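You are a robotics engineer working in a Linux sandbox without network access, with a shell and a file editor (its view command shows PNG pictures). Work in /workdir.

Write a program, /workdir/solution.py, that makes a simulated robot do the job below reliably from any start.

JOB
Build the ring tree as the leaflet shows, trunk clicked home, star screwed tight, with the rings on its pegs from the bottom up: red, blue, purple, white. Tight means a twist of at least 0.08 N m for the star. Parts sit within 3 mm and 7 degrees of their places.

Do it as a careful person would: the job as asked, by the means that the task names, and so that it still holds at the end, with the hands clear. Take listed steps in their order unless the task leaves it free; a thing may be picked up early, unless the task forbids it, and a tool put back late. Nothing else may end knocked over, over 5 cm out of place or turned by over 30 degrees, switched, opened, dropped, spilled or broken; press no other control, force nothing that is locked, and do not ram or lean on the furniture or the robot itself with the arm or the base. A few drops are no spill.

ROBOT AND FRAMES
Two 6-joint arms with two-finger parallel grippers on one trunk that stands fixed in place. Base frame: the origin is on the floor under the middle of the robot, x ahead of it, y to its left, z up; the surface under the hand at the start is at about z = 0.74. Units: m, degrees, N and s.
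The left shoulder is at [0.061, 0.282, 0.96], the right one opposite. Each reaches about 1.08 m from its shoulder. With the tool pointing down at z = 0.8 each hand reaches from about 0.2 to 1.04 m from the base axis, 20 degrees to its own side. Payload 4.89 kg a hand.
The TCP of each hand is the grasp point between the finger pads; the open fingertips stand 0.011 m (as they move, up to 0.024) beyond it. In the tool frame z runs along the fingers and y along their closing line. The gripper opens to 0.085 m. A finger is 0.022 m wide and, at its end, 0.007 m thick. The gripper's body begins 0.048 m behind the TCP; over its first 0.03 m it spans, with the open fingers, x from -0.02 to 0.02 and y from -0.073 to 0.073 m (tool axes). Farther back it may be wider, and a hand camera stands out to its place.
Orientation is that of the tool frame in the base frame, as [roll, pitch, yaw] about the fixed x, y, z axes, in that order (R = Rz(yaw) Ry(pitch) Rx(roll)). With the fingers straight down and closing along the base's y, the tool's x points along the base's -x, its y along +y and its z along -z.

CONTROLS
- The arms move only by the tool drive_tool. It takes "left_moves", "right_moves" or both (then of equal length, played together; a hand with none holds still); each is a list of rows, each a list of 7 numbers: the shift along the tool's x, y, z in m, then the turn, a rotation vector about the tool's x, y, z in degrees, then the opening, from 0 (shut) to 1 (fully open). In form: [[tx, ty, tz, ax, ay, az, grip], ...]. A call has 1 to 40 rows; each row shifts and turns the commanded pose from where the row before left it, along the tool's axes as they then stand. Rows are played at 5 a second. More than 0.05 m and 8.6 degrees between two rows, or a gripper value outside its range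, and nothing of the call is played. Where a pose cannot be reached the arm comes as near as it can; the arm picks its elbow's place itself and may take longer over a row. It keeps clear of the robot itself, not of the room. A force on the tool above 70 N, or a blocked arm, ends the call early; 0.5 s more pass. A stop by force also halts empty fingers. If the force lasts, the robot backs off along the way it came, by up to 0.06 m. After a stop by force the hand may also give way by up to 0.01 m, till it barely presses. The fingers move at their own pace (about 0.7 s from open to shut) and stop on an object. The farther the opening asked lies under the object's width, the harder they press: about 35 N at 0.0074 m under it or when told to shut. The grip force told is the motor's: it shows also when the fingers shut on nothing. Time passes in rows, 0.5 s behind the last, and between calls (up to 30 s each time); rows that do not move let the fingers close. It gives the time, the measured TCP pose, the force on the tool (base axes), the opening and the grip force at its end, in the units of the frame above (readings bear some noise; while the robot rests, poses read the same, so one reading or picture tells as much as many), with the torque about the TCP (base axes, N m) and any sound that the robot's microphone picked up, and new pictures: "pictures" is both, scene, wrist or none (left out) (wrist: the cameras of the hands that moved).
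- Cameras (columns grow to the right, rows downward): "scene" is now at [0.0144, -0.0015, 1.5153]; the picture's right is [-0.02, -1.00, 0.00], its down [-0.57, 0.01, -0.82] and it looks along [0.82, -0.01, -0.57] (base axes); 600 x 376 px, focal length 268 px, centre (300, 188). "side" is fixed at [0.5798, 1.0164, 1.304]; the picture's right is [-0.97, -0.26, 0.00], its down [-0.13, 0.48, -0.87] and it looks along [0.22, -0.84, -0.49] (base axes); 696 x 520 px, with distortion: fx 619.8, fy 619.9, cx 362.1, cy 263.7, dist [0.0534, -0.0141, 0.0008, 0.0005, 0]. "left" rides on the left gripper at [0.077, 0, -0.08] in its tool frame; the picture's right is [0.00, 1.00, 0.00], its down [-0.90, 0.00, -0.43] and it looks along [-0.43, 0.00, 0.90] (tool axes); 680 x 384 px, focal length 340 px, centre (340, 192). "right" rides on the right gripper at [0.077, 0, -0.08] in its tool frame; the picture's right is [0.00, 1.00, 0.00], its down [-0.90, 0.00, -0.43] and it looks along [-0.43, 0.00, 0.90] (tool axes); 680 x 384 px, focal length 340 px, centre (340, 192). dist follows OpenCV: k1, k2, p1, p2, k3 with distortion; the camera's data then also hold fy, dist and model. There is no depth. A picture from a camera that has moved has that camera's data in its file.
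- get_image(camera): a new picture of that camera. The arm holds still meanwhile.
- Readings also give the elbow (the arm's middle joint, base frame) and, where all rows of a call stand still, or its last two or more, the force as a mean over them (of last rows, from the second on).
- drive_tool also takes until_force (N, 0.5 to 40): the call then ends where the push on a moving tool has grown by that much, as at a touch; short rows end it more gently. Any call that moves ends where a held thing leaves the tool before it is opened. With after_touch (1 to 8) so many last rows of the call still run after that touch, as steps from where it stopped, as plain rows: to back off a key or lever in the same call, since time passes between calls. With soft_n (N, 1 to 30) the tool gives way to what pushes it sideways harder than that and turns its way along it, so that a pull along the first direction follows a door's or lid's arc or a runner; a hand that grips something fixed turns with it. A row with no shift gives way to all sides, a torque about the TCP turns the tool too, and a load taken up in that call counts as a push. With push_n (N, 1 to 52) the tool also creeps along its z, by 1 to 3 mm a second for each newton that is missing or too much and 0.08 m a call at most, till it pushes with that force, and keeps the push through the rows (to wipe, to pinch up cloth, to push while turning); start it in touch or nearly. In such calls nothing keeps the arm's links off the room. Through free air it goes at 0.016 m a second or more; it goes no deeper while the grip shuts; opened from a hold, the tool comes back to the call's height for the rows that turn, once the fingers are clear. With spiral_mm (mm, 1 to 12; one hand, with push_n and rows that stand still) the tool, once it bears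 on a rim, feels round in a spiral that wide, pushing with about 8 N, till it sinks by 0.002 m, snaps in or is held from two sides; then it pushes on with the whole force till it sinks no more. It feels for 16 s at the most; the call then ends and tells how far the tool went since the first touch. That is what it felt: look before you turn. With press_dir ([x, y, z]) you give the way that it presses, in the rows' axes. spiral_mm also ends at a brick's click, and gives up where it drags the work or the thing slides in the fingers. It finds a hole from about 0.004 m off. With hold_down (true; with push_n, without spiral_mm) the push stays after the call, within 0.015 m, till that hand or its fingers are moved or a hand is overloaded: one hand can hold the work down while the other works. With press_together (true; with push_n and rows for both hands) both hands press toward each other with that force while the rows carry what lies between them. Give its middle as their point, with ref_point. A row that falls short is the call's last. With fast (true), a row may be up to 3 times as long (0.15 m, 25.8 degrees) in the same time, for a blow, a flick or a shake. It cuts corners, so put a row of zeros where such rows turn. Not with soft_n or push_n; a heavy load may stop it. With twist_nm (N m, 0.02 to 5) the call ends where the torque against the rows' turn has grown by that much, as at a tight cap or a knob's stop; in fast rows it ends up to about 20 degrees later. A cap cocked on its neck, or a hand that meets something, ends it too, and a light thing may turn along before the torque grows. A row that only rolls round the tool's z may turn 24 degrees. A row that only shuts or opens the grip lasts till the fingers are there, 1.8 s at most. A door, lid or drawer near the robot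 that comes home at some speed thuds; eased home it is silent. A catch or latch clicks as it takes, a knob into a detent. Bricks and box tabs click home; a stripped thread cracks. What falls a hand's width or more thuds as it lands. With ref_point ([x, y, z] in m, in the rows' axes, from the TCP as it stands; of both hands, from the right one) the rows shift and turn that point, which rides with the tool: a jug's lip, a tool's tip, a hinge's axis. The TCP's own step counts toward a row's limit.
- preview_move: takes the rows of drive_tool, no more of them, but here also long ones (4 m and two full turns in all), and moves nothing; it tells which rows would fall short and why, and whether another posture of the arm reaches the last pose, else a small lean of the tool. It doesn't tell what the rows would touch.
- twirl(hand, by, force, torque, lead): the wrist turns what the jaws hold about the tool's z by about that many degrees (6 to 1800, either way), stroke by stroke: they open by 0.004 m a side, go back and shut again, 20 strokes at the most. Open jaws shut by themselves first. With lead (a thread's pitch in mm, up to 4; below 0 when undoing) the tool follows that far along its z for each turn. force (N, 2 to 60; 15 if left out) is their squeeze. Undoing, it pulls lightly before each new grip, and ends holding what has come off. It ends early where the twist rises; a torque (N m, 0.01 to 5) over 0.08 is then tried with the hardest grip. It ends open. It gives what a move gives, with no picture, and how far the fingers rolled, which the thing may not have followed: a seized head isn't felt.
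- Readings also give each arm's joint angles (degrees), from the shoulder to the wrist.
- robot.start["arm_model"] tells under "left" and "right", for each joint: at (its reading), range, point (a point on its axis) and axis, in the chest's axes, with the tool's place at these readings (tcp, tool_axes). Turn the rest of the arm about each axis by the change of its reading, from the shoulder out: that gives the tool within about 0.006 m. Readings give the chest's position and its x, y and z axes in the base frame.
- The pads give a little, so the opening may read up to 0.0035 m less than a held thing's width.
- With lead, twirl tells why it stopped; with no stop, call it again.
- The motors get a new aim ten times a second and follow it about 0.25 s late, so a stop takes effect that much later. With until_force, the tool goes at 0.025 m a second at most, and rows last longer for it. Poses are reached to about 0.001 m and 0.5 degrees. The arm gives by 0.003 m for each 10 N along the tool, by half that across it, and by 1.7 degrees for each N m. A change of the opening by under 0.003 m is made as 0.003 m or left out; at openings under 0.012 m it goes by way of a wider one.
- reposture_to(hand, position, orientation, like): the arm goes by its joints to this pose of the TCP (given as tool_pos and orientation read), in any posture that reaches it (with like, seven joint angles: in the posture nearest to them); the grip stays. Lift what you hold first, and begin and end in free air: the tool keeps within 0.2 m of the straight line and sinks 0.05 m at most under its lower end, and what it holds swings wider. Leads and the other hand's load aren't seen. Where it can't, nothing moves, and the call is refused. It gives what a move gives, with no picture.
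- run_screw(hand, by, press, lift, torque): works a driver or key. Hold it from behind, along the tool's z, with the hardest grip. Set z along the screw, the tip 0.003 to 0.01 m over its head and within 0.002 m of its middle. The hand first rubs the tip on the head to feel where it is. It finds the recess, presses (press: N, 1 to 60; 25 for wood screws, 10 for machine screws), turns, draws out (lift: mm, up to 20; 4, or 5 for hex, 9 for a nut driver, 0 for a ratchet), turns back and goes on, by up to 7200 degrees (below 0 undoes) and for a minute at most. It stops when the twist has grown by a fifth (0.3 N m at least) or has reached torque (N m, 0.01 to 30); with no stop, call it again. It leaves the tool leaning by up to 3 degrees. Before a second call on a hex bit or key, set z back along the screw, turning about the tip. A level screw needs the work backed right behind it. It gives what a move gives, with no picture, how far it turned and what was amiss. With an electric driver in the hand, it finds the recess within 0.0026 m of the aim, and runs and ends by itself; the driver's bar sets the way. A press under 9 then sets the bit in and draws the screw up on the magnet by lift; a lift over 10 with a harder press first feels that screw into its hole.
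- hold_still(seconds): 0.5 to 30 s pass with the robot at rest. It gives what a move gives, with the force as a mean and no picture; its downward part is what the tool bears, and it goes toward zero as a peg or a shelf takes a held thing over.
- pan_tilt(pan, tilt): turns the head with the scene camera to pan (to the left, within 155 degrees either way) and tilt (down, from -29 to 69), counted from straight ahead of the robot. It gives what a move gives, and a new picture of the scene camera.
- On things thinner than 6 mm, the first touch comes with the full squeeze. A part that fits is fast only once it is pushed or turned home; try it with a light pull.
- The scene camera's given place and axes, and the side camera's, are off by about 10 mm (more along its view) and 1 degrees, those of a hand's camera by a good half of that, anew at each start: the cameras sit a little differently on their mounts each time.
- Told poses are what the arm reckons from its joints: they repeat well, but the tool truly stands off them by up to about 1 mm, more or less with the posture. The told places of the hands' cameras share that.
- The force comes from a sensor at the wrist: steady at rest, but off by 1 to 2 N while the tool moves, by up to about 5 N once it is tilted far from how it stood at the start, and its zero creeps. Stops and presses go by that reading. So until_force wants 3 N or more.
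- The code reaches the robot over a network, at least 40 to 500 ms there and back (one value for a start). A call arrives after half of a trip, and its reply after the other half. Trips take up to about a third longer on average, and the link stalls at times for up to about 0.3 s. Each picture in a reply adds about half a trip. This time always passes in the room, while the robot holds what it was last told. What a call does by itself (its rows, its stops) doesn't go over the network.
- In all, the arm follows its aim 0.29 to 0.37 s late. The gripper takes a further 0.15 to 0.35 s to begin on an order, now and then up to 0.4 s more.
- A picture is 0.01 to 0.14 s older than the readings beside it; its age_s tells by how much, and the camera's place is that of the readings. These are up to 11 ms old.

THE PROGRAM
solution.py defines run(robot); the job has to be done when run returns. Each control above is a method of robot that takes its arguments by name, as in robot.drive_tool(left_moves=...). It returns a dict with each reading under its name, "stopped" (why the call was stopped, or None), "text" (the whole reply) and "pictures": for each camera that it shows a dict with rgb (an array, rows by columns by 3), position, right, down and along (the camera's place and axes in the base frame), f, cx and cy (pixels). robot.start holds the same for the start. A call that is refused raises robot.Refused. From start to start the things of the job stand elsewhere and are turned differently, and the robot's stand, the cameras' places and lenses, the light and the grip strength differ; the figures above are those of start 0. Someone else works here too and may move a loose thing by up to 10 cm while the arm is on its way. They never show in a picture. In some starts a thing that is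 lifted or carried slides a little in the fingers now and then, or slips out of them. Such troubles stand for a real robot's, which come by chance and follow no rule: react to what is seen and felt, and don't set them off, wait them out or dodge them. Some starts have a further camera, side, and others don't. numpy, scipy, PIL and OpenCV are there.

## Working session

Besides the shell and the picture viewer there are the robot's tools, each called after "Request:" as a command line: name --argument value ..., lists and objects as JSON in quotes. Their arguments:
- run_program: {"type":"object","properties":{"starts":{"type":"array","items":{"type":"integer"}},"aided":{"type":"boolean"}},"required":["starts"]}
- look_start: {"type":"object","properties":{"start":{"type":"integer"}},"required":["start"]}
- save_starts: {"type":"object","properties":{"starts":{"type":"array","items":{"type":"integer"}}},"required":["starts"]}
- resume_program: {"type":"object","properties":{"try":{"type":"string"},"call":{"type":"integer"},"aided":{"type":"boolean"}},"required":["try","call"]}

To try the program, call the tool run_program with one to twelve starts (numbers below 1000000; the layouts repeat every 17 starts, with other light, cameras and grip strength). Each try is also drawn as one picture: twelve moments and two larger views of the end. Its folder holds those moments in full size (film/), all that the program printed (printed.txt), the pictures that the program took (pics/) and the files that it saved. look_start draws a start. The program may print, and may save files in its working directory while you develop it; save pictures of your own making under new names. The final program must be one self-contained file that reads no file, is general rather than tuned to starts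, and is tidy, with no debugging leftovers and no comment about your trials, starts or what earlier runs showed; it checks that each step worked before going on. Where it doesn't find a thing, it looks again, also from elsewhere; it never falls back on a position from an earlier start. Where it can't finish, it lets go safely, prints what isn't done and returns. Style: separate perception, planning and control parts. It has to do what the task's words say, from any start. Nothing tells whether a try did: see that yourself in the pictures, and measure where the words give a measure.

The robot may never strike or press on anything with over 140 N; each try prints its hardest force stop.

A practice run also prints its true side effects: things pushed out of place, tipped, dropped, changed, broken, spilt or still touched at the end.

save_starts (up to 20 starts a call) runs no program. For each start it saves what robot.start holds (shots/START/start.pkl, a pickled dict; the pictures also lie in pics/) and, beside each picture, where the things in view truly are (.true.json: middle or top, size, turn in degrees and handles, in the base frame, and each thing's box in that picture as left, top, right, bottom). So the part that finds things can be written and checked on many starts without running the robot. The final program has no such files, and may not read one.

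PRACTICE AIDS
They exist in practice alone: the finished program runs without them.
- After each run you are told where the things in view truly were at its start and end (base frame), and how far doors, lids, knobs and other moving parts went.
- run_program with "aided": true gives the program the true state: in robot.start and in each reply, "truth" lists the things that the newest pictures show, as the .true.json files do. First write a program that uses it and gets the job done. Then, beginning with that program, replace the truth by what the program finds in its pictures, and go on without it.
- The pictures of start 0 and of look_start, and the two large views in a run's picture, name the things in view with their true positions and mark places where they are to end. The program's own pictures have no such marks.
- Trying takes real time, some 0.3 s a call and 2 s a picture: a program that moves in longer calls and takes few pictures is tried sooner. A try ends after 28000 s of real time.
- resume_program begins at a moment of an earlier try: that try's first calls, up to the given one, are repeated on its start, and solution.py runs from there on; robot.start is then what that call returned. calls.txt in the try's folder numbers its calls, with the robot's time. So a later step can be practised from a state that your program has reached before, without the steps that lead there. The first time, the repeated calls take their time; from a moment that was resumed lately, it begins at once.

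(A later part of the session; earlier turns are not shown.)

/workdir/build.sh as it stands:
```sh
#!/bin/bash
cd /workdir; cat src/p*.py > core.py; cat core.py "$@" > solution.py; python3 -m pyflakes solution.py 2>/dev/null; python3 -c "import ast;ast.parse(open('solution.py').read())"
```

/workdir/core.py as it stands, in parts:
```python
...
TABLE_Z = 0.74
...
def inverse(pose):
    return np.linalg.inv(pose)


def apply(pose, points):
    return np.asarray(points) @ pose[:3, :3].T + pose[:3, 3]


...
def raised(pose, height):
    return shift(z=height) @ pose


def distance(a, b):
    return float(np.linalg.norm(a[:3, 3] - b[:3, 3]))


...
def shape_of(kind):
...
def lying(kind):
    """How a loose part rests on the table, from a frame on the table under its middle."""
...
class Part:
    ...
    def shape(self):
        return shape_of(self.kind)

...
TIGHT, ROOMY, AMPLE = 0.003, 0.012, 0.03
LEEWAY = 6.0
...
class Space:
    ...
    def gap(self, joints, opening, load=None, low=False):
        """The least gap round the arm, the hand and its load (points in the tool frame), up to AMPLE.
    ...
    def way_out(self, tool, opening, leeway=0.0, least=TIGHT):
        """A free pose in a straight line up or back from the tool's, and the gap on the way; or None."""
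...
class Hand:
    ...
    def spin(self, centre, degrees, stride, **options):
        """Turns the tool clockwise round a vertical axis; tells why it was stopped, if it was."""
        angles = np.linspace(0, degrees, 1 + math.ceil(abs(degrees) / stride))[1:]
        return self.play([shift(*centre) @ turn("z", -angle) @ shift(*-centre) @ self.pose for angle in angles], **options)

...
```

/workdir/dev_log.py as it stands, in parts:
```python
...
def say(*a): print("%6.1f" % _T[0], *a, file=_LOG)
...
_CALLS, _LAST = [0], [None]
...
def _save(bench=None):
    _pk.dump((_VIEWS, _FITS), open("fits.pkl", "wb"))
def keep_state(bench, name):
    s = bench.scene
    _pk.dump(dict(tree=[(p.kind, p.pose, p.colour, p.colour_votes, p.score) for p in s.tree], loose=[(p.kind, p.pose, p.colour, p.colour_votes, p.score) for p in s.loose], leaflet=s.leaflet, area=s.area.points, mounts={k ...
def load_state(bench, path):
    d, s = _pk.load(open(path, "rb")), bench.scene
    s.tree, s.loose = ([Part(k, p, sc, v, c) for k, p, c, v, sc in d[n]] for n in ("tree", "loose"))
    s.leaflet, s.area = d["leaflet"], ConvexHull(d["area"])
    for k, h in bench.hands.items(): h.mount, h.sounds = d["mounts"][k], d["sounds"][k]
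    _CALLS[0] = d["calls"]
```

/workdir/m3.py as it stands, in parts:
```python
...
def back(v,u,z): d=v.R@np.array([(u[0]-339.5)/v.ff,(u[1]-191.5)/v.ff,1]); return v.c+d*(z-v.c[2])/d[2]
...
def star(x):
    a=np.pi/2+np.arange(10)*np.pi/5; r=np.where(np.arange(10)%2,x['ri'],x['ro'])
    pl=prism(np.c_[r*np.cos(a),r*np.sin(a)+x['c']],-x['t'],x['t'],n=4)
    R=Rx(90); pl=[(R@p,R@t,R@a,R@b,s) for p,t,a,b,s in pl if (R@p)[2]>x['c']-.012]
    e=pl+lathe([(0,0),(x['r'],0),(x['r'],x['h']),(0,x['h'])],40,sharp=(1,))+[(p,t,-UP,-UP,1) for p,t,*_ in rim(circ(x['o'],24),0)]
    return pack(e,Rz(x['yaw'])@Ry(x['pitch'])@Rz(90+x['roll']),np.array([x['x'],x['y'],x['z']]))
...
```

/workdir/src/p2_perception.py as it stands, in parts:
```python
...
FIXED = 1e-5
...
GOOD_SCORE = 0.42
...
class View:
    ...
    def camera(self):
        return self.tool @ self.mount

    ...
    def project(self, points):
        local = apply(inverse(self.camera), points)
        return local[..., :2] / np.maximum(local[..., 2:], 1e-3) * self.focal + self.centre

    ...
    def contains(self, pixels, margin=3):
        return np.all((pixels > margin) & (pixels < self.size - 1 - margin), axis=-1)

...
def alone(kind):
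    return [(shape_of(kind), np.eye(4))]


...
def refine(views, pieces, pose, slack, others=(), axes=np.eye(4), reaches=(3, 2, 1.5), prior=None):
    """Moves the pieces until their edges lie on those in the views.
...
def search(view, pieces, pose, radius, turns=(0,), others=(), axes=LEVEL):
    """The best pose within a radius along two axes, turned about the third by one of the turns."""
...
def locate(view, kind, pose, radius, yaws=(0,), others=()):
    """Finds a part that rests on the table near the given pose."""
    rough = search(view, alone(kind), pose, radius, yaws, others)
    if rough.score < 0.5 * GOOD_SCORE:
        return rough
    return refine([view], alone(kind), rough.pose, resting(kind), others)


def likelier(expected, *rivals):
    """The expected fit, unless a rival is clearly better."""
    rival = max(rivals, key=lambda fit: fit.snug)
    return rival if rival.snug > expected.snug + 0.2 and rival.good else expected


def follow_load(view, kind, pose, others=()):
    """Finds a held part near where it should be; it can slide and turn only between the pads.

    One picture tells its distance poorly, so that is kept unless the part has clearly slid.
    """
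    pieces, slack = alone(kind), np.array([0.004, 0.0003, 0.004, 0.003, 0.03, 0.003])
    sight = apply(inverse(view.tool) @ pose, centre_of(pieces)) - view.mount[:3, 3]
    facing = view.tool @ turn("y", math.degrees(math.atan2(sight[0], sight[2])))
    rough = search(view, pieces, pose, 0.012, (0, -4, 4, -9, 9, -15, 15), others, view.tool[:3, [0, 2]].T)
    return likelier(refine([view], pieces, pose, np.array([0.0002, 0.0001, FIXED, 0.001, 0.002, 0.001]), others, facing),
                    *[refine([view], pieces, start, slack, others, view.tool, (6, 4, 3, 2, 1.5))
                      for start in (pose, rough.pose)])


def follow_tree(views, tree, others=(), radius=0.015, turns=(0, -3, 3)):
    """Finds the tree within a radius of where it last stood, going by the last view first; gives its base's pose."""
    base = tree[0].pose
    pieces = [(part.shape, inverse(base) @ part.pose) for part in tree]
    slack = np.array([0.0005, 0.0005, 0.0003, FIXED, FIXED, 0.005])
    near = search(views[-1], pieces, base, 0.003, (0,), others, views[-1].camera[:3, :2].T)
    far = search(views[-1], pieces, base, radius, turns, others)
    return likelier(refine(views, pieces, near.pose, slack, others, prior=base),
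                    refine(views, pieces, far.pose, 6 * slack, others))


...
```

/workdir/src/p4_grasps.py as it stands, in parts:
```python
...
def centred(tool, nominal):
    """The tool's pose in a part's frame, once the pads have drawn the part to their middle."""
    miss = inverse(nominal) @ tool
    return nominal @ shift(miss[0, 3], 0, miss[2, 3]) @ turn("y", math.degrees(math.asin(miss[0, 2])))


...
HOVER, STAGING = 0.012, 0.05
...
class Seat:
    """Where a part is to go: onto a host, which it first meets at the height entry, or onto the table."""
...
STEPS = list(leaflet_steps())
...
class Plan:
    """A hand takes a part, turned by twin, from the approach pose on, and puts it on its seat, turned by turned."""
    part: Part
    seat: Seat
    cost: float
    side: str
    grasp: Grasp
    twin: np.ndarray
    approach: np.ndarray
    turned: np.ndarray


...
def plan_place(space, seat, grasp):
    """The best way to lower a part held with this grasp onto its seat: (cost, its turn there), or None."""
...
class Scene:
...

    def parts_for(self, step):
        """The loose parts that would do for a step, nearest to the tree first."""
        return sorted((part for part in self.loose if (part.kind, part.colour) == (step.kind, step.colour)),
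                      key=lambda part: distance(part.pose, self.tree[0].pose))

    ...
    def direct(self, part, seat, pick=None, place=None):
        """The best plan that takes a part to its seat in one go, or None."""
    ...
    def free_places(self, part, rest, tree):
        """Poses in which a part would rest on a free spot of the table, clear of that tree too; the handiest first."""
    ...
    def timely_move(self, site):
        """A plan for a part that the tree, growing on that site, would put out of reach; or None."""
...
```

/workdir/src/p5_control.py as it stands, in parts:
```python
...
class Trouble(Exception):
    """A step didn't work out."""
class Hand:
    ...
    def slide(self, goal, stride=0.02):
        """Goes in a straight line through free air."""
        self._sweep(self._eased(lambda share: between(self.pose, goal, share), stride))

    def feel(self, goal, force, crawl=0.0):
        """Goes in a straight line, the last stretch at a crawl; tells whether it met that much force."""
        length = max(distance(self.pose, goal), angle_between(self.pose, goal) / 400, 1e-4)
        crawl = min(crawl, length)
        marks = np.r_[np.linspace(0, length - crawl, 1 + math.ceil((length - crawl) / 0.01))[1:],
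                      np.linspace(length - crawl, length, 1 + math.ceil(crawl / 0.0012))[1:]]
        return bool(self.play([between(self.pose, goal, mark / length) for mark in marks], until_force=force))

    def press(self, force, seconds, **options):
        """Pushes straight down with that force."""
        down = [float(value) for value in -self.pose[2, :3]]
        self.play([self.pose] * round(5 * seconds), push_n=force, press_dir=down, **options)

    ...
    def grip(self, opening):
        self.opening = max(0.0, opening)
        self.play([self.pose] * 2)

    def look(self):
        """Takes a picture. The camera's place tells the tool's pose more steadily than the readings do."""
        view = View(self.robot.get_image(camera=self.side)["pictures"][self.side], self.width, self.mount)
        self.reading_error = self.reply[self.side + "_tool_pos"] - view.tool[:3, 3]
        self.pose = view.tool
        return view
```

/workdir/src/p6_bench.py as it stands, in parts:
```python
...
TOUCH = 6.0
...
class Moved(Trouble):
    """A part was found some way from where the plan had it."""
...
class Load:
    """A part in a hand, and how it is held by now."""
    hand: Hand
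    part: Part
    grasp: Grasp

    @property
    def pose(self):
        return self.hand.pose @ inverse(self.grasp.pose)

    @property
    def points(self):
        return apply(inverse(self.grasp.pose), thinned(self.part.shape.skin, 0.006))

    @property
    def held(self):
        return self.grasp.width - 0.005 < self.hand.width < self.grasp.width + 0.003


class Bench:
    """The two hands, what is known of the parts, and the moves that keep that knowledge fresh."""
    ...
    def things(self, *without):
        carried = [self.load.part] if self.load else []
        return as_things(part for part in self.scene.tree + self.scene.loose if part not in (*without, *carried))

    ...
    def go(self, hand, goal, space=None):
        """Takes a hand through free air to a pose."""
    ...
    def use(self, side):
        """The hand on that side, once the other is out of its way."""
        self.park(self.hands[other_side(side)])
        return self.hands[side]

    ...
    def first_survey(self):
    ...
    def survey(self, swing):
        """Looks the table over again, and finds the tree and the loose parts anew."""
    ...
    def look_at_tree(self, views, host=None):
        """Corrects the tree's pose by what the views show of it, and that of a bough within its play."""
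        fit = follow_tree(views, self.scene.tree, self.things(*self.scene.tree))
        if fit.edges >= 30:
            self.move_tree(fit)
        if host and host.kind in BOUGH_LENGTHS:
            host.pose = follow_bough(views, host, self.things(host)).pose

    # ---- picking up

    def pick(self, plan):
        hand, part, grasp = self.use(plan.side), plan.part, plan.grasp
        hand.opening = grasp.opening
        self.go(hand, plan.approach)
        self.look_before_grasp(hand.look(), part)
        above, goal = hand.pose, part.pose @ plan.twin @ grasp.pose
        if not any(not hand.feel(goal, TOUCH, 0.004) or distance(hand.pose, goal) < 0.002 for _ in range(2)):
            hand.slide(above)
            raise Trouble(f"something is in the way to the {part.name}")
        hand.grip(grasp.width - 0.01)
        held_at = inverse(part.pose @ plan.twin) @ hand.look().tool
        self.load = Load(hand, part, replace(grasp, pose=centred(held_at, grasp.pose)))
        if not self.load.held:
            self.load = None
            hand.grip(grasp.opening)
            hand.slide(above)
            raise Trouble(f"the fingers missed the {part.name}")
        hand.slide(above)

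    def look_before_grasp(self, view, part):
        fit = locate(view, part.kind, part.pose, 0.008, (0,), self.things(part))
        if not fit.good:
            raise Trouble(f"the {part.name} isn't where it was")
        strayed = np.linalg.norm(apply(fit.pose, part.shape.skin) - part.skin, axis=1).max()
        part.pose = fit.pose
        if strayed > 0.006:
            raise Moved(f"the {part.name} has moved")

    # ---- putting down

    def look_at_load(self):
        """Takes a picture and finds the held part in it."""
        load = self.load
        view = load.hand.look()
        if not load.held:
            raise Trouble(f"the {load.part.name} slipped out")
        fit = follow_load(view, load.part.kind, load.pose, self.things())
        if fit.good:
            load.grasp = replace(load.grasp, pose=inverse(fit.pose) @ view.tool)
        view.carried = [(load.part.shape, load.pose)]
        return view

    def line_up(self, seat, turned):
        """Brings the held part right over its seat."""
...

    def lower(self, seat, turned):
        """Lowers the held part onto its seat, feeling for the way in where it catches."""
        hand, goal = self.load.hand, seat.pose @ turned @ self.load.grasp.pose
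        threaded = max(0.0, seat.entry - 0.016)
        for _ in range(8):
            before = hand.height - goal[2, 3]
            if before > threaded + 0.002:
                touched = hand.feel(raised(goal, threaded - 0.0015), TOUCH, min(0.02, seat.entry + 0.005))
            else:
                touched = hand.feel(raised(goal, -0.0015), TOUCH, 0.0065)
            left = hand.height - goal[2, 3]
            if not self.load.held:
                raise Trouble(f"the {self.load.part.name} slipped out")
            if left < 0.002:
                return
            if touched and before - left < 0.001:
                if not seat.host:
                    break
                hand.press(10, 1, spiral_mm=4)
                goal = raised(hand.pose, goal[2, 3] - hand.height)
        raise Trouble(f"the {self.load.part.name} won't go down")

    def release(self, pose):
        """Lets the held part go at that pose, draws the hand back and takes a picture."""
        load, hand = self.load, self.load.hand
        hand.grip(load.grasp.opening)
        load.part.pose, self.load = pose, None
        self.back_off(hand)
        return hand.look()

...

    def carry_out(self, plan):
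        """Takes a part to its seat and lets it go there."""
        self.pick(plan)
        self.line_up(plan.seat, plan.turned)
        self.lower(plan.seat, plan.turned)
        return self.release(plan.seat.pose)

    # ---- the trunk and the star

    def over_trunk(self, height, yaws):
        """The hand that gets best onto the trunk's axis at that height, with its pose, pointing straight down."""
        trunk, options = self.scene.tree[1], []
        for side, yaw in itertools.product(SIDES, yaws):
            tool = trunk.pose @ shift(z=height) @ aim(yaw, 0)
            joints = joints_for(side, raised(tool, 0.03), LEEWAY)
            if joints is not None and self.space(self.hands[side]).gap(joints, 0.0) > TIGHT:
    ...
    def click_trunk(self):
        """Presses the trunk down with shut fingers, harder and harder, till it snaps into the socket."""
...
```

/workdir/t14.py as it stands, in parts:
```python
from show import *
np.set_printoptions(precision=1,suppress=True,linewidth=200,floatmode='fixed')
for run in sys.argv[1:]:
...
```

```bash
cd /workdir && python3 - <<'EOF'
p='src/p2_perception.py'; s=open(p).read()
a=s.index("    return likelier(refine([view], pieces, pose, np.array([0.0002"); b=s.index("def follow_tree(")
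s=s[:a]+'''    kept = refine([view], pieces, pose, np.array([0.0002, 0.0001, FIXED, 0.001, 0.002, 0.001]), others, facing)
    slid = [refine([view], pieces, start, slack, others, view.tool, (6, 4, 3, 2, 1.5)) for start in (pose, rough.pose)]

    def pixels(fit):
        points = view.project(apply(fit.pose, shape_of(kind).skin))
        return points, view.contains(points)

    before, shown = pixels(kept)
    return likelier(kept, kept, *[fit for fit in slid if np.abs(pixels(fit)[0] - before)[shown].max(initial=0) > 2.5])


'''+s[b:]
s=s.replace('''    return likelier(kept, kept, *[fit''','''    return likelier(kept, *[fit''').replace("rival = max(rivals, key=lambda fit: fit.snug)","rival = max(rivals, key=lambda fit: fit.snug, default=expected)")
s=s.replace('''
    def pixels(fit):
        points = view.project(apply(fit.pose, shape_of(kind).skin))
        return points, view.contains(points)

    before, shown = pixels(kept)
    return likelier(kept, *[fit for fit in slid if np.abs(pixels(fit)[0] - before)[shown].max(initial=0) > 2.5])
''','''    before, *after = (view.project(apply(fit.pose, shape_of(kind).skin)) for fit in (kept, *slid))
    return likelier(kept, *[fit for fit, pixels in zip(slid, after)
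                            if np.abs(pixels - before)[view.contains(before)].max(initial=0) > 2.5])
''')
open(p,'w').write(s)

p='src/p5_control.py'; s=open(p).read()
s=s.replace("def feel(self, goal, force, crawl=0.0):","def feel(self, goal, force, crawl=0.0, **options):").replace("for mark in marks], until_force=force))","for mark in marks], until_force=force, **options))")
open(p,'w').write(s)

p='src/p6_bench.py'; s=open(p).read()
a=s.index("    # ---- picking up"); b=s.index("    # ---- putting down")
s=s[:a]+'''    # ---- picking up

    def pick(self, plan):
        hand, part, grasp = self.use(plan.side), plan.part, plan.grasp
        hand.opening = grasp.opening
        self.go(hand, plan.approach)
        self.look_before_grasp(hand.look(), part)
        above, goal = hand.pose, part.pose @ plan.twin @ grasp.pose
        try:
            if all(hand.feel(goal, TOUCH, 0.004) and distance(hand.pose, goal) > 0.002 for _ in range(2)):
                raise Trouble(f"something is in the way to the {part.name}")
            self.check_between_fingers(hand.look(), part)
            held_at = centred(inverse(part.pose @ plan.twin) @ hand.pose, grasp.pose)
            load = Load(hand, part, replace(grasp, pose=held_at), plan.seat)
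            hand.grip(grasp.width - 0.01)
            if not load.held:
                hand.grip(grasp.opening)
                raise Trouble(f"the fingers missed the {part.name}")
            self.load = load
        finally:
            hand.slide(above)

    def look_before_grasp(self, view, part):
        fit = locate(view, part.kind, part.pose, 0.008, (0,), self.things(part))
        if not fit.good:
            raise Trouble(f"the {part.name} isn't where it was")
        strayed = np.linalg.norm(apply(fit.pose, part.shape.skin) - part.skin, axis=1).max()
        part.pose = fit.pose
        if strayed > 0.006:
            raise Moved(f"the {part.name} has moved")

    def check_between_fingers(self, view, part):
        fit = search(view, alone(part.kind), part.pose, 0.002, (0,), self.things(part), view.camera[:3, :2].T)
        if fit.score < 0.6 * GOOD_SCORE:
            raise Trouble(f"the {part.name} isn't between the fingers")

'''+s[b:]
s=s.replace('''    grasp: Grasp

    @property
    def pose(self):''','''    grasp: Grasp
    seat: Seat

    @property
    def pose(self):''').replace('"""A part in a hand, and how it is held by now."""','"""A part in a hand, how it is held by now, and where it is bound."""')
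a=s.index("    def lower("); b=s.index("    def release(")
s=s[:a]+'''    def lower(self, seat, turned):
        """Lowers the held part onto its seat, feeling for the way in where it catches."""
        hand, goal = self.load.hand, seat.pose @ turned @ self.load.grasp.pose
        threaded, force = max(0.0, seat.entry - 0.016), TOUCH
        for _ in range(8):
            before = hand.height - goal[2, 3]
            if before > threaded + 0.002:
                touched = hand.feel(raised(goal, threaded - 0.001), force, min(0.02, seat.entry + 0.005))
            else:
                touched = hand.feel(raised(goal, -0.001), force, 0.007)
            left = hand.height - goal[2, 3]
            if not self.load.held:
                raise Trouble(f"the {self.load.part.name} slipped out")
            stuck = touched and before - left < 0.002
            if left < (0.007 if stuck else 0.003):
                return
            if stuck and (not seat.host or force > 2 * TOUCH):
                break
            if stuck and (left < threaded + 0.003 or force == TOUCH):
                force += 4
            elif stuck:
                hand.press(10, 1, spiral_mm=4)
                goal = raised(hand.pose, goal[2, 3] - hand.height)
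        hand.slide(raised(goal, seat.entry + STAGING), 0.008)
        raise Trouble(f"the {self.load.part.name} won't go down")

'''+s[b:]
open(p,'w').write(s)
EOF
cat > src/p7_job.py <<'EOF'


# ======================================================================================
# 6. The job
# ======================================================================================

class Job:
    """Works through the leaflet, and gets back on track after trouble."""

    MOST_TRIES = 10

    def __init__(self, robot):
        self.bench = Bench(robot)
        self.scene = self.bench.scene
        self.swings = itertools.cycle((0, 30, -30))

    def persist(self, action, *arguments):
        """Repeats an action till it tells that it is done, and looks things over anew after each trouble."""
        unsure, last = False, Trouble("it took too many moves")
        for _ in range(self.MOST_TRIES):
            try:
                if unsure:
                    self.bench.free_hands()
                    self.bench.survey(next(self.swings))
                unsure = False
                if action(*arguments):
                    return
            except Trouble as trouble:
                unsure, last = not isinstance(trouble, Moved), trouble
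        raise last

    def prepare(self):
        """Makes one move toward having the base and all parts where the hands can work; tells when they are."""
        base, site = self.scene.tree[0], self.scene.site()
        if site is None:
            raise Trouble("there is no place to build the tree")
        plan = self.scene.timely_move(site)
        if plan is None and distance(site, base.pose) < 0.001:
            base.pose = site
            return True
        plan = plan or self.scene.direct(base, Seat("base", site))
        if plan is None:
            raise Trouble("the base can't be brought within reach")
        self.bench.carry_out(plan)
        return False

    def advance(self, step):
        """Makes one move toward a step; tells when it is done."""
        if not self.scene.has(step):
            plan = self.scene.plan(step)
            if plan is None:
                raise Trouble(f"no {step.colour} {step.kind} was found within reach")
            self.bench.carry_out(plan)
            if plan.seat.host is None:
                return False
        if step.kind == "trunk":
            self.bench.click_trunk()
        if step.kind == "star":
            self.bench.tighten_star()
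        return True
EOF
python3 - <<'EOF'
p='/workdir/src/p4_grasps.py'; s=open(p).read()
s=s.replace('''    def parts_for(self, step):''','''    def has(self, step):
        """Whether the part of a step is on the tree."""
        return len(self.tree) > STEPS.index(step) + 1

    def parts_for(self, step):''')
open(p,'w').write(s)
p='/workdir/src/p6_bench.py'; s=open(p).read()
a=s.index("    def release("); b=s.index("    # ---- the trunk and the star")
s=s[:a]+'''    def release(self):
        """Lets the held part go on its seat, and draws the hand back."""
        load, self.load = self.load, None
        load.part.pose = load.seat.pose
        if load.seat.host:
            self.scene.loose.remove(load.part)
            self.scene.tree.append(load.part)
        load.hand.grip(load.grasp.opening)
        self.back_off(load.hand)

    def back_off(self, hand):
        way = self.space(hand).way_out(hand.pose, hand.opening, LEEWAY, least=0.0005)
        hand.slide(way[0] if way else raised(hand.pose, 0.07))

    def put(self, seat, turned):
        """Puts the held part on a seat."""
        hand, part, self.load.seat = self.load.hand, self.load.part, seat
        self.line_up(seat, turned)
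        self.lower(seat, turned)
        self.release()
        view = hand.look()
        if part in self.scene.tree:
            self.look_at_tree([view], part)

    def carry_out(self, plan):
        self.pick(plan)
        self.put(plan.seat, plan.turned)

    # ---- after trouble

    def free_hands(self):
        """Brings both hands into free air, with nothing in them."""
        load = self.load
        if load and not load.held:
            self.load = None
            load.hand.grip(load.grasp.opening)
        for hand in self.hands.values():
            if self.space(hand).gap(hand.joints, hand.opening) < ROOMY:
                self.back_off(hand)
        if self.load:
            self.set_aside()

    def set_aside(self):
        """Puts the held part on a free spot of the table."""
        load, scene = self.load, self.scene
        self.look_at_load()
        space = self.space(load.hand)
        for rest in (lying(load.part.kind), np.eye(4))[:1 + (load.part.kind == "star")]:
            for pose in itertools.islice(scene.free_places(load.part, rest, scene.tree), 80):
                seat = Seat(load.part.kind, pose)
                placing = plan_place(space, seat, load.grasp)
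                if placing:
                    return self.put(seat, placing[1])
        raise Trouble(f"there is no place to put the {load.part.name} down")

'''+s[b:]
open(p,'w').write(s)
p='/workdir/dev_log.py'; s=open(p).read()
s+='''
def _check2(self, view, part, _f=Bench.check_between_fingers):
    say("   between", part.kind, "%.2f" % search(view, alone(part.kind), part.pose, 0.002, (0,), self.things(part), view.camera[:3, :2].T).score)
    return _f(self, view, part)
Bench.check_between_fingers = _check2
'''
open(p,'w').write(s)
EOF
cat > dev_e1.py <<'EOF'

def run(robot):
    job = Job(robot); b, s = job.bench, job.scene
    try:
        b.first_survey()
        job.persist(job.prepare)
        for step in STEPS[:-1]:
            job.persist(job.advance, step)
        while not (plan := s.plan(STEPS[-1])).seat.host:
            b.carry_out(plan)
        keep_state(b, "star"); say("STAR ready at call", _CALLS[0])
    except Exception:
        say(_tb.format_exc())
    _save()
EOF
./build.sh dev_log.py dev_e1.py; python3 t14.py runs/014_start1 | tail -3
```

```text
 bead: v42 0.51 [-0.3 -0.2] 0.0 | v43 0.54 [-0.5 -0.3] 0.0 | v44 0.54 [-0.5 -0.3] -0.0 | 
 long bough: v48 0.51 [-0.0 -0.0] 0.1 | v49 0.53 [-0.1 -0.0] 0.1 | 
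 ring: v53 0.61 [0.1 0.1] -0.0 | v54 0.50 [0.1 0.1] -0.0 | 
```

Request:
run_program --starts '[1]' --aided true

```text
start 1: the program ran to its end; ended at 1187 s after 496 calls; force stops 0; side effects: none; picture: runs/015_start1/film.png
truly, at the start (base frame, m): tree base middle [0.764, 0.247, 0.765], turned 28.0 degrees; wooden bead middle [0.631, -0.054, 0.753], turned 154.0 degrees; longest bough middle [0.919, 0.395, 0.757], turned 77.0 degrees; red ring middle [0.881, 0.032, 0.745], turned -42.0 degrees; red ring middle [0.737, -0.129, 0.745], turned 146.0 degrees; wooden bead middle [0.905, 0.23, 0.753], turned -74.0 degrees; long bough middle [0.719, 0.548, 0.757], turned -9.0 degrees; blue ring middle [0.63, -0.171, 0.745], turned 123.0 degrees; blue ring middle [0.716, 0.044, 0.745], turned 167.0 degrees; wooden bead middle [0.942, 0.004, 0.753], turned 174.0 degrees; medium bough middle [0.553, 0.351, 0.757], turned -101.0 degrees; purple ring middle [0.747, -0.005, 0.745], turned 109.0 degrees; purple ring middle [0.749, -0.061, 0.745], turned -1.0 degrees; wooden bead middle [0.632, 0.106, 0.753], turned 52.0 degrees; short bough middle [0.726, 0.433, 0.757], turned 64.0 degrees; white ring middle [0.563, 0.228, 0.745], turned -35.0 degrees
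truly, at the end (base frame, m): tree base middle [0.764, 0.247, 0.765], turned 28.0 degrees; wooden bead middle [0.765, 0.247, 0.917], turned 178.0 degrees; longest bough middle [0.764, 0.247, 0.833], turned 118.0 degrees; red ring middle [0.719, 0.333, 0.833], turned -75.0 degrees; red ring middle [0.811, 0.162, 0.833], turned -156.0 degrees; wooden bead middle [0.764, 0.247, 0.803], turned -104.0 degrees; long bough middle [0.764, 0.246, 0.871], turned 28.0 degrees; blue ring middle [0.832, 0.282, 0.871], turned 151.0 degrees; blue ring middle [0.696, 0.209, 0.871], turned 180.0 degrees; wooden bead middle [0.764, 0.247, 0.879], turned 178.0 degrees; medium bough middle [0.764, 0.247, 0.909], turned 118.0 degrees; purple ring middle [0.792, 0.196, 0.909], turned 92.0 degrees; purple ring middle [0.737, 0.297, 0.909], turned -3.0 degrees; wooden bead middle [0.764, 0.247, 0.841], turned 71.0 degrees; short bough middle [0.764, 0.247, 0.947], turned 28.0 degrees; white ring middle [0.798, 0.264, 0.947], turned -23.0 degrees
```

```bash
cd /workdir; cat > lg.sh <<'EOF'
#!/bin/bash
# brief log: picks, troubles, stops, notable fits
awk '/PICK|TROUBLE|STAR|Trace|Error|heard|END|SEAT/ {print; next} /TOUCH|spiral|overload|short/ {print; next} /follow_load/ { if ($0 !~ /d\(mm\)=\[ *-?0\.[0-9]? +-?0\.[0-9]? +-?0\.[0-9]? *\]/) print; next } /FOUND/ {print substr($0,1,60)}' runs/$1/log.txt | sed 's/{.until_force.: /{/; s/ (left hand)//; s/ (right hand)//; s/   */ /g; s/ Tz.*w / w /' | cut -c1-${2:-150}
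EOF
chmod +x lg.sh; ./lg.sh 015_start1; grep between runs/015_start1/log.txt | awk '{printf "%s %s; ", $3, $NF}'; tail -32 runs/015_start1/log.txt | cut -c1-170
```

```text
 30.3 FOUND v [0, 1, 2, 3, 4, 5, 6, 7] 21 bead 0.942 0.004 s0.86; bead 0.830 -0.167 s0.86; bead 0.906 0.230 s0.83; trunk 0.576 -0.071 s0.81; star 0.80
 63.1 FOUND v [0, 1, 2, 3, 10, 11, 4, 5, 6, 7, 8, 9] 21 bead 0.942 0.003 s0.87; bead 0.829 -0.168 s0.86; bead 0.905 0.230 s0.85; trunk 0.575 -0.071 s0
 63.1 TROUBLE it took too many moves
 63.1 TROUBLE it took too many moves
 63.1 PICK trunk [ 0.575 -0.071] left tilt 45 cam low at [-0.02 -0. 0.1 ] cost 0.6 to base call 27
 95.3 TROUBLE a move of the left hand was stopped: stopped in row 5: the held thing left the tool; the commanded pose is now the measured one
 127.6 FOUND v [14, 15, 16, 17, 18, 19, 20, 21] 20 bead 0.942 0.003 s0.88; bead 0.829 -0.168 s0.86; trunk 0.576 -0.069 s0.82; star 0.807 0.085 s0.81; 
 127.6 PICK trunk [ 0.576 -0.069] left tilt 45 cam low at [-0.02 -0. 0.125] cost 0.7 to base call 51
 186.5 play l 13 {4} stop: row 12: TOUCH off [ 0.4 -0.3 5.6] z 0.2778 F [-0.2 -0.2 1.2] w 0.0 
 189.3 play l 10 {'push_n': 20} stop: None off [ 0.4 0.2 -1.6] z 0.2762 F [-2.8 0.6 21. ] w 0.0 {'heard': 'snap'}
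 190.9 TROUBLE it took too many moves
 190.9 PICK bead [0.905 0.23 ] left tilt 40 cam low at [-0.008 0. 0.031] cost 0.7 to trunk call 75
 220.8 play l 24 {6.0} stop: row 8: TOUCH off [ 0.6 0.5 121.6] z 0.2013 F [-1.9 -1.2 -0.7] w 0.0316 
 224.6 play l 18 {6.0} stop: row 8: TOUCH off [ 0.5 0.1 55.6] z 0.1353 F [-0.9 -1. -1.1] w 0.0316 
 226.2 play l 11 {6.0} stop: row 3: TOUCH off [ 0.3 -0.2 44.7] z 0.1244 F [-2.4 -0.8 -0.9] w 0.0316 
 227.8 play l 10 {6.0} stop: row 2: TOUCH off [ 0.5 -0.3 35.9] z 0.1156 F [-0.7 -0.5 -0.7] w 0.0316 
 229.3 play l 9 {6.0} stop: row 2: TOUCH off [ 0.2 -0.4 30.4] z 0.1101 F [ 0.4 -1. 0.2] w 0.0316 
 230.6 play l 9 {6.0} stop: row 2: TOUCH off [-0. -0.2 28.6] z 0.1083 F [-0.1 -1. -0.3] w 0.0316 
 237.3 TROUBLE it took too many moves
 237.3 PICK longest bough [0.92 0.394] left tilt 15 cam low at [-0.059 0. 0.028] cost 1.7 to trunk call 96
 281.1 TROUBLE it took too many moves
 281.1 PICK red ring [0.881 0.032] left tilt 15 cam low at [-0.004 0. 0.028] cost 0.3 to longest bough call 113
 322.2 TROUBLE it took too many moves
 322.2 PICK red ring [ 0.737 -0.129] left tilt 0 cam low at [-0. 0. 0.026] cost 0.0 to longest bough call 130
 339.3 play l 15 {} stop: row 9: the held thing left the tool off [ -10.6 -107.4 -29.4] z 0.1558 F [-0.4 -0.4 -0.2] w 0.0136 {'heard': 'thud'}
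 339.3 TROUBLE a move of the left hand was stopped: stopped in row 9: the held thing left the tool; the commanded pose is now the measured one
 373.3 FOUND v [47, 48, 49, 50, 51, 52, 53, 54] 16 bead 0.942 0.003 s0.89; bead 0.830 -0.168 s0.86; star 0.808 0.085 s0.83; bead 0.631 -0.054 s0.77; b
 373.3 PICK red ring [0.787 0.002] left tilt 0 cam low at [-0. 0. 0.026] cost 0.0 to longest bough call 155
 418.8 TROUBLE it took too many moves
 418.8 PICK bead [0.631 0.106] left tilt 40 cam low at [-0.008 0. 0.031] cost 0.7 to trunk call 171
 452.4 play l 21 {6.0} stop: row 21: TOUCH off [-0.5 0. 1.5] z 0.1181 F [-2.7 -0.4 0.4] w 0.032 
 456.4 TROUBLE it took too many moves
 456.4 PICK long bough [0.72 0.548] left tilt 40 cam low at [-0.008 0. 0.027] cost 0.8 to trunk call 186
 470.6 TROUBLE a move of the left hand was stopped: stopped in row 7: the held thing left the tool; the commanded pose is now the measured one
 502.0 FOUND v [67, 68, 69, 70, 71, 72, 73, 74] 14 bead 0.942 0.003 s0.88; bead 0.829 -0.168 s0.86; star 0.808 0.085 s0.81; bead 0.631 -0.055 s0.77; l
 502.0 PICK long bough [0.72 0.548] left tilt 40 cam low at [-0.008 0. 0.027] cost 0.8 to trunk call 210
 550.1 TROUBLE it took too many moves
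 550.1 PICK blue ring [0.716 0.044] left tilt 0 cam low at [-0. 0. 0.026] cost 0.0 to long bough call 226
 582.9 TROUBLE it took too many moves
 582.9 PICK blue ring [ 0.629 -0.172] left tilt 0 cam low at [-0. 0. 0.026] cost 0.0 to long bough call 241
 619.8 TROUBLE it took too many moves
 619.8 PICK bead [0.942 0.003] right tilt 40 cam low at [-0.008 0. 0.031] cost 0.7 to trunk call 258
 664.7 TROUBLE it took too many moves
 664.7 PICK medium bough [0.553 0.351] left tilt 0 cam low at [-0.04 0. 0.026] cost 0.8 to trunk call 274
 685.9 TROUBLE a move of the left hand was stopped: stopped in row 5: the held thing left the tool; the commanded pose is now the measured one
 715.8 FOUND v [98, 99, 100, 101, 102, 103, 104, 105] 10 bead 0.830 -0.168 s0.86; star 0.808 0.085 s0.84; bead 0.631 -0.054 s0.77; short bough 0.728 0
 715.8 PICK medium bough [0.548 0.351] left tilt 0 cam low at [-0.04 0. 0.026] cost 0.8 to trunk call 299
 731.1 TROUBLE the medium bough isn't where it was
 760.7 FOUND v [107, 108, 109, 110, 111, 112, 113, 114] 10 bead 0.830 -0.168 s0.86; star 0.808 0.085 s0.82; bead 0.631 -0.054 s0.77; medium bough 0.61
 760.7 PICK medium bough [0.61 0.317] left tilt 0 cam low at [-0.04 0. 0.026] cost 0.8 to trunk call 319
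 810.3 TROUBLE it took too many moves
 810.3 PICK purple ring [ 0.747 -0.005] left tilt 0 cam low at [-0. 0. 0.026] cost 0.1 to medium bough call 335
 843.5 TROUBLE it took too many moves
 843.5 PICK purple ring [ 0.749 -0.062] left tilt 0 cam low at [-0. 0. 0.026] cost 0.1 to medium bough call 350
 877.5 TROUBLE it took too many moves
 877.5 PICK bead [ 0.631 -0.054] left tilt 40 cam low at [-0.008 0. 0.031] cost 0.7 to trunk call 365
 915.0 TROUBLE it took too many moves
 915.0 PICK short bough [0.727 0.432] left tilt 0 cam low at [-0. 0. 0.026] cost 0.1 to trunk call 380
 920.6 locate short bough v [135] sc 0.70 sn 0.63 n 208 d(mm)=[ 0.2 0.5 -0.1] r=[-0. 0. -0.1]
 925.3 between short bough 0.66
 934.1 follow_load short bough v [137] sc 0.50 sn 0.41 n 181 d(mm)=[-0.1 -0. -0.1] r=[-0. 0. -0.]
 937.3 follow_load short bough v [138] sc 0.50 sn 0.38 n 181 d(mm)=[-0. -0. -0.] r=[-0. 0. -0.]
 950.6 follow_bough short bough v [139] sc 0.64 sn 0.47 n 167 d(mm)=[ 0.1 0.1 -0.1] r=[ 0. 0. -0.3]
 950.6 TROUBLE it took too many moves
 950.6 PICK white ring [0.563 0.228] left tilt 0 cam low at [-0. 0. 0.026] cost 0.0 to short bough call 395
 968.6 follow_bough short bough v [142] sc 0.53 sn 0.43 n 165 d(mm)=[ 0.1 0.1 -0.1] r=[0. 0. 0.]
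 971.5 follow_bough short bough v [142, 143] sc 0.51 sn 0.40 n 163 d(mm)=[ 0.1 0. -0.2] r=[ 0. 0. -0.]
 983.1 TROUBLE it took too many moves
 983.1 PICK white ring [ 0.688 -0.065] left tilt 0 cam low at [-0. 0. 0.026] cost 0.0 to short bough call 410
1001.7 follow_bough short bough v [147] sc 0.79 sn 0.40 n 128 d(mm)=[-0.4 -0.5 -0.1] r=[-0. -0. 0.4]
1004.5 follow_bough short bough v [147, 148] sc 0.78 sn 0.38 n 128 d(mm)=[-0. 0.1 0.1] r=[0. 0. 0.2]
1016.4 TROUBLE it took too many moves
1016.4 PICK bead [ 0.83 -0.168] left tilt 22 cam low at [-0.005 0. 0.032] cost 0.4 to trunk call 425
1034.0 play l 23 {} stop: row 11: the held thing left the tool off [ 86.8 -225.2 -106.8] z 0.2267 F [-0.9 -1.5 -0.5] w 0.022 {'heard': 'thud'}
1034.0 TROUBLE a move of the left hand was stopped: stopped in row 11: the held thing left the tool; the commanded pose is now the measured one
1068.1 FOUND v [152, 153, 154, 155, 156, 157, 158, 159] 3 be
1068.1 PICK bead [ 0.854 -0.034] left tilt 22 cam low at [-0.005 0. 0.032] cost 0.4 to trunk call 450
1114.9 TROUBLE it took too many moves
1114.9 PICK top bough [0.56 0.517] left tilt 0 cam low at [-0. 0. 0.026] cost 0.1 to trunk call 466
1149.1 PICK star [0.807 0.085] right tilt 61 cam high at [-0. 0.016 0.024] cost 2.8 to [ 0.705 -0.007] call 481
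1182.2 play r 6 {6.0} stop: row 6: TOUCH off [0.4 0.1 1.7] z 0.0248 F [ 0.8 -3.5 1.5] w 0.0316 
1186.1 STAR ready at call 496
trunk 0.65; trunk 0.66; bead 0.50; longest 0.70; ring 0.84; ring 0.80; ring 0.84; bead 0.50; long 0.61; long 0.60; ring 0.86; ring 0.84; bead 0.64; medium 0.46; medium 0.40; ring 0.87; ring 0.84; bead 0.57; short 0.66; ring 0.83; ring 0.82; bead 0.70; bead 0.55; top 0.72; star 0.73; 1119.7    locate top bough v [165] sc 0.77 sn 0.69 n 124 d(mm)=[ 0.1 -0.1 -0.2] r=[-0.  0.  0.]
1124.4    play l 11 {'until_force': 6.0} stop: None off [ 0.2 -0.3  0.9] z 0.0259 F [-0.1 -0.4  0.7] Tz 0.010 j6 -1 w 0.0468 
1124.4    look l v166 call 470 d(mm)=[-0.4 -0.4  0.7] r=[-0.3  0.1  0.1] re [0.1 0.6 0.5] w 0.0468
1124.4    between top bough 0.72
1126.6    play l 2 {} stop: None off [-0.1  0.   0. ] z 0.0256 F [ 0.4 -0.3  1.1] Tz 0.010 j6 -1 w 0.03 
1133.8    look l v167 call 474 d(mm)=[0.6 0.6 0.3] r=[ 0.1 -0.  -0.1] re [-0.5  0.   0.1] w 0.03
1133.8    follow_load top bough v [167] sc 0.61 sn 0.59 n 105 d(mm)=[-0.1  0.2 -0.2] r=[0. 0. 0.]
1133.8    follow_tree base v [167] sc 0.50 sn 0.37 n 143 d(mm)=[-0.2  0.1 -0. ] r=[-0.  -0.   0.1]
1136.9    look l v168 call 476 d(mm)=[-0.3 -0.4  0.3] r=[ 0.1 -0.1  0. ] re [-0.4  0.4  0.5] w 0.03
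1136.9    follow_load top bough v [168] sc 0.61 sn 0.53 n 105 d(mm)=[-0.  0. -0.] r=[0. 0. 0.]
1136.9    follow_tree base v [167, 168] sc 0.50 sn 0.37 n 143 d(mm)=[ 0.  -0.1 -0. ] r=[ 0.  -0.   0.1]
1142.8    play l 18 {'until_force': 6.0} stop: None off [-0.2 -0.2 -0.5] z 0.2609 F [ 0.5 -0.3  0.8] Tz 0.010 j6 -58 w 0.03 
1145.0    play l 7 {'until_force': 6.0} stop: None off [ 0.2 -0.1  0.9] z 0.2543 F [ 0.3 -0.6  3. ] Tz 0.020 j6 -58 w 0.03 
1146.8    play l 2 {} stop: None off [ 0.   0.5 -0.7] z 0.2527 F [-0.1 -0.7  0.9] Tz 0.010 j6 -58 w 0.048 
1149.1    look l v169 call 481 d(mm)=[ 0.2  0.  -1.2] r=[ 0.   0.3 -0. ] re [-0.6  0.4  0.6] w 0.048
1149.1    follow_tree base v [169] sc 0.51 sn 0.43 n 142 d(mm)=[-0.1 -0.1 -0. ] r=[ 0. -0.  0.]
1149.1    follow_bough top bough v [169] sc 0.83 sn 0.49 n 104 d(mm)=[-0.4  0.8 -0.5] r=[ 0.   0.  -0.3]
1149.1 PICK star [0.807 0.085] right tilt 61 cam high at [-0.     0.016  0.024] cost 2.8 to [ 0.705 -0.007] call 481
1161.0    look r v170 call 484 d(mm)=[-1.2  0.8 -0.4] r=[-0.   0.1 -0.1] re [ 0.9  0.8 -0.3] w 0.0492
1161.0    locate star v [170] sc 0.78 sn 0.66 n 122 d(mm)=[-0.7  0.2  0.3] r=[ 0.  -0.   0.2]
1165.7    play r 11 {'until_force': 6.0} stop: None off [-0.3  0.2  0.5] z 0.0282 F [ 0.6 -0.9 -0.8] Tz 0.080 j6 -22 w 0.0492 
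1165.7    look r v171 call 486 d(mm)=[-0.3  0.1  0.5] r=[-0.   0.1  0.2] re [ 1.   0.9 -0.4] w 0.0492
1165.7    between star 0.73
1167.8    play r 2 {} stop: None off [-0.1  0.   0.1] z 0.0284 F [ 0.3 -0.8 -0.6] Tz 0.060 j6 -22 w 0.0316 
1176.6    look r v172 call 490 d(mm)=[ 0.1  0.  -0.5] r=[ 0.1 -0.3  0.3] re [ 0.6  0.4 -0.5] w 0.0316
1176.6    follow_load star v [172] sc 0.49 sn 0.48 n 126 d(mm)=[ 0.2 -0.2 -0.1] r=[-0. -0. -0.]
1179.2    look r v173 call 492 d(mm)=[ 0.2 -0.1 -0.2] r=[-0.1  0.1 -0.2] re [ 0.9  0.1 -0.6] w 0.0316
1179.2    follow_load star v [173] sc 0.45 sn 0.46 n 127 d(mm)=[ 0.  -0.1 -0. ] r=[-0. -0. -0.]
1182.2    play r 6 {'until_force': 6.0} stop: row 6 (right hand): TOUCH off [0.4 0.1 1.7] z 0.0248 F [ 0.8 -3.5  1.5] Tz -0.170 j6 48 w 0.0316 
1183.9    play r 2 {} stop: None off [0. 0. 0.] z 0.0248 F [ 0.7 -3.7  1.3] Tz -0.170 j6 48 w 0.0488 
1186.1    look r v174 call 496 d(mm)=[ 0.  -0.3 -0.5] r=[0.1 0.  0. ] re [ 0.8  0.3 -0.5] w 0.0488
1186.1 STAR ready at call 496
```

View /workdir/runs/015_start1/film.png

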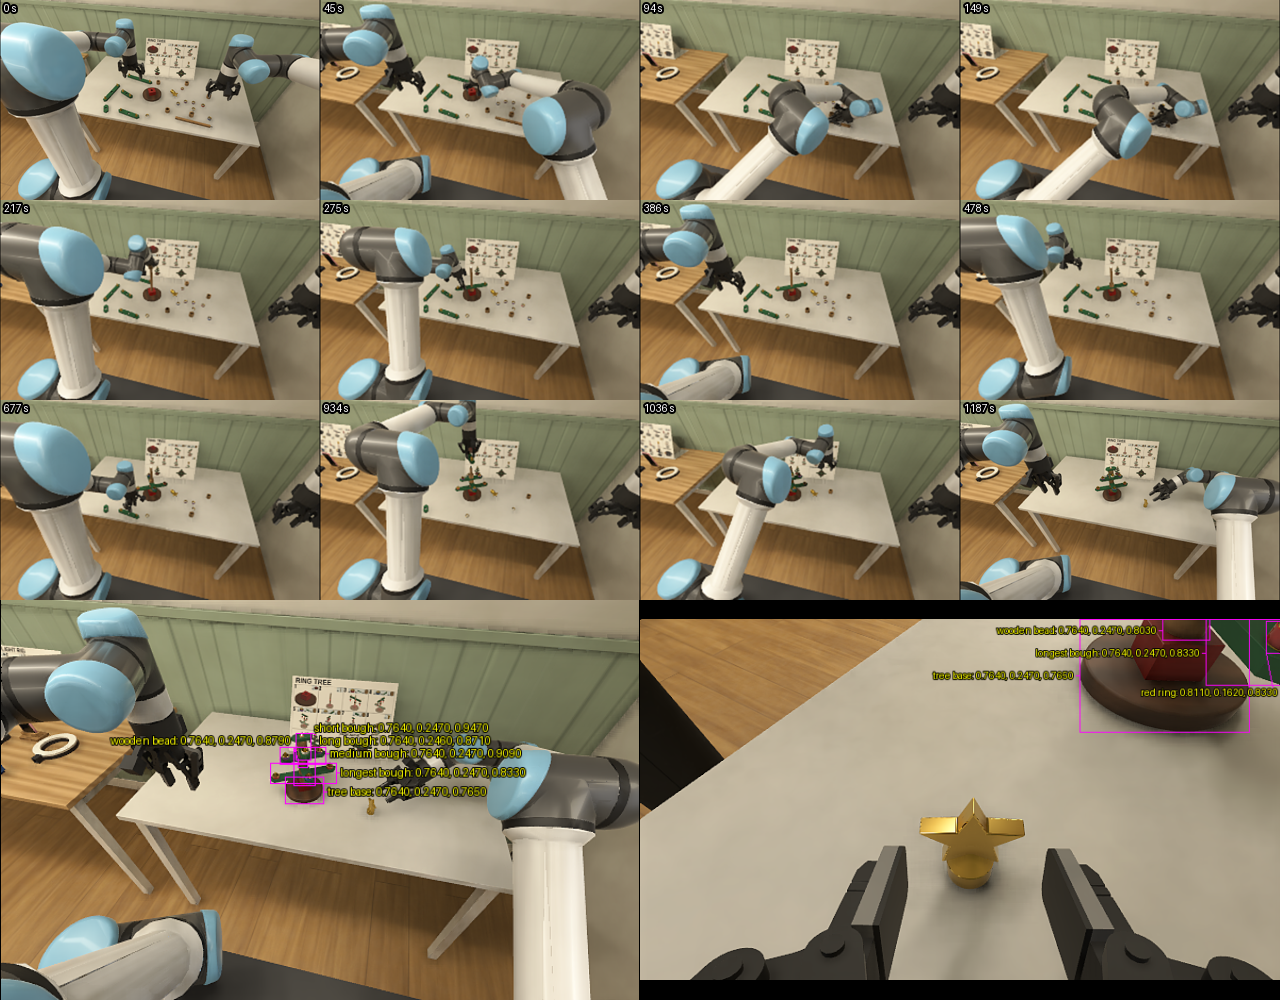

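```bash
cd /workdir
python3 - <<'EOF'
p='/workdir/src/p7_job.py'; s=open(p).read()
s=s.replace('''unsure, last = False, Trouble("it took too many moves")''','''unsure, reason = False, "it took too many moves"''').replace('''unsure, last = not isinstance(trouble, Moved), trouble
        raise last''','''unsure, reason = not isinstance(trouble, Moved), str(trouble)
        raise Trouble(reason)''')
open(p,'w').write(s)
EOF
cat > dev_e2.py <<'EOF'

def run(robot):
    job = Job(robot); b, s = job.bench, job.scene
    try:
        load_state(b, "/workdir/runs/015_start1/star.pkl")
        plan = s.plan(STEPS[-1]); b.pick(plan)
        seat, hand = plan.seat, b.load.hand
        b.line_up(seat, plan.turned)
        goal = seat.pose @ plan.turned @ b.load.grasp.pose; say("goal z %.4f" % (goal[2, 3] - TABLE_Z))
        hand.feel(goal, 4, 0.02); hand.look()
        centre = apply(seat.pose, (0, 0, 0))
        centre = hand.pose[:3, 3].copy()
        for k in range(3):
            hand.spin(centre, 30, 10, push_n=4, twist_nm=0.14)
        hand.look()
        hand.grip(0.07); hand.look()
        hand.spin(centre, -180, 24); hand.look()
        hand.grip(0)
        for k in range(4):
            hand.spin(centre, 45, 15, push_n=4, twist_nm=0.14)
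        hand.look()
    except Exception:
        say(_tb.format_exc())
    _save()
EOF
./build.sh dev_log.py dev_e2.py
```

```text
(no output)
```

Request:
resume_program --try "015_start1" --call 496 --aided true

```text
start 1: the program ran to its end; ended at 1238 s after 27 calls; force stops 0; side effects: rt star is still touched; picture: runs/016_start1/film.png
truly, at the start (base frame, m): tree base middle [0.764, 0.247, 0.765], turned 28.0 degrees; wooden bead middle [0.631, -0.054, 0.753], turned 154.0 degrees; longest bough middle [0.919, 0.395, 0.757], turned 77.0 degrees; red ring middle [0.881, 0.032, 0.745], turned -42.0 degrees; red ring middle [0.737, -0.129, 0.745], turned 146.0 degrees; wooden bead middle [0.905, 0.23, 0.753], turned -74.0 degrees; long bough middle [0.719, 0.548, 0.757], turned -9.0 degrees; blue ring middle [0.63, -0.171, 0.745], turned 123.0 degrees; blue ring middle [0.716, 0.044, 0.745], turned 167.0 degrees; wooden bead middle [0.942, 0.004, 0.753], turned 174.0 degrees; medium bough middle [0.553, 0.351, 0.757], turned -101.0 degrees; purple ring middle [0.747, -0.005, 0.745], turned 109.0 degrees; purple ring middle [0.749, -0.061, 0.745], turned -1.0 degrees; wooden bead middle [0.632, 0.106, 0.753], turned 52.0 degrees; short bough middle [0.726, 0.433, 0.757], turned 64.0 degrees; white ring middle [0.563, 0.228, 0.745], turned -35.0 degrees
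truly, at the end (base frame, m): tree base middle [0.764, 0.247, 0.765], turned 28.0 degrees; wooden bead middle [0.764, 0.247, 0.917], turned 178.0 degrees; longest bough middle [0.764, 0.247, 0.833], turned 118.0 degrees; red ring middle [0.718, 0.333, 0.833], turned -75.0 degrees; red ring middle [0.811, 0.162, 0.833], turned -156.0 degrees; wooden bead middle [0.763, 0.247, 0.803], turned -104.0 degrees; long bough middle [0.764, 0.246, 0.871], turned 28.0 degrees; blue ring middle [0.832, 0.282, 0.871], turned 151.0 degrees; blue ring middle [0.695, 0.209, 0.871], turned 180.0 degrees; wooden bead middle [0.764, 0.247, 0.879], turned 178.0 degrees; medium bough middle [0.764, 0.247, 0.909], turned 118.0 degrees; purple ring middle [0.792, 0.196, 0.909], turned 92.0 degrees; purple ring middle [0.737, 0.297, 0.909], turned -3.0 degrees; wooden bead middle [0.764, 0.247, 0.841], turned 71.0 degrees; short bough middle [0.764, 0.247, 0.947], turned 28.0 degrees; white ring middle [0.798, 0.264, 0.947], turned -23.0 degrees
```

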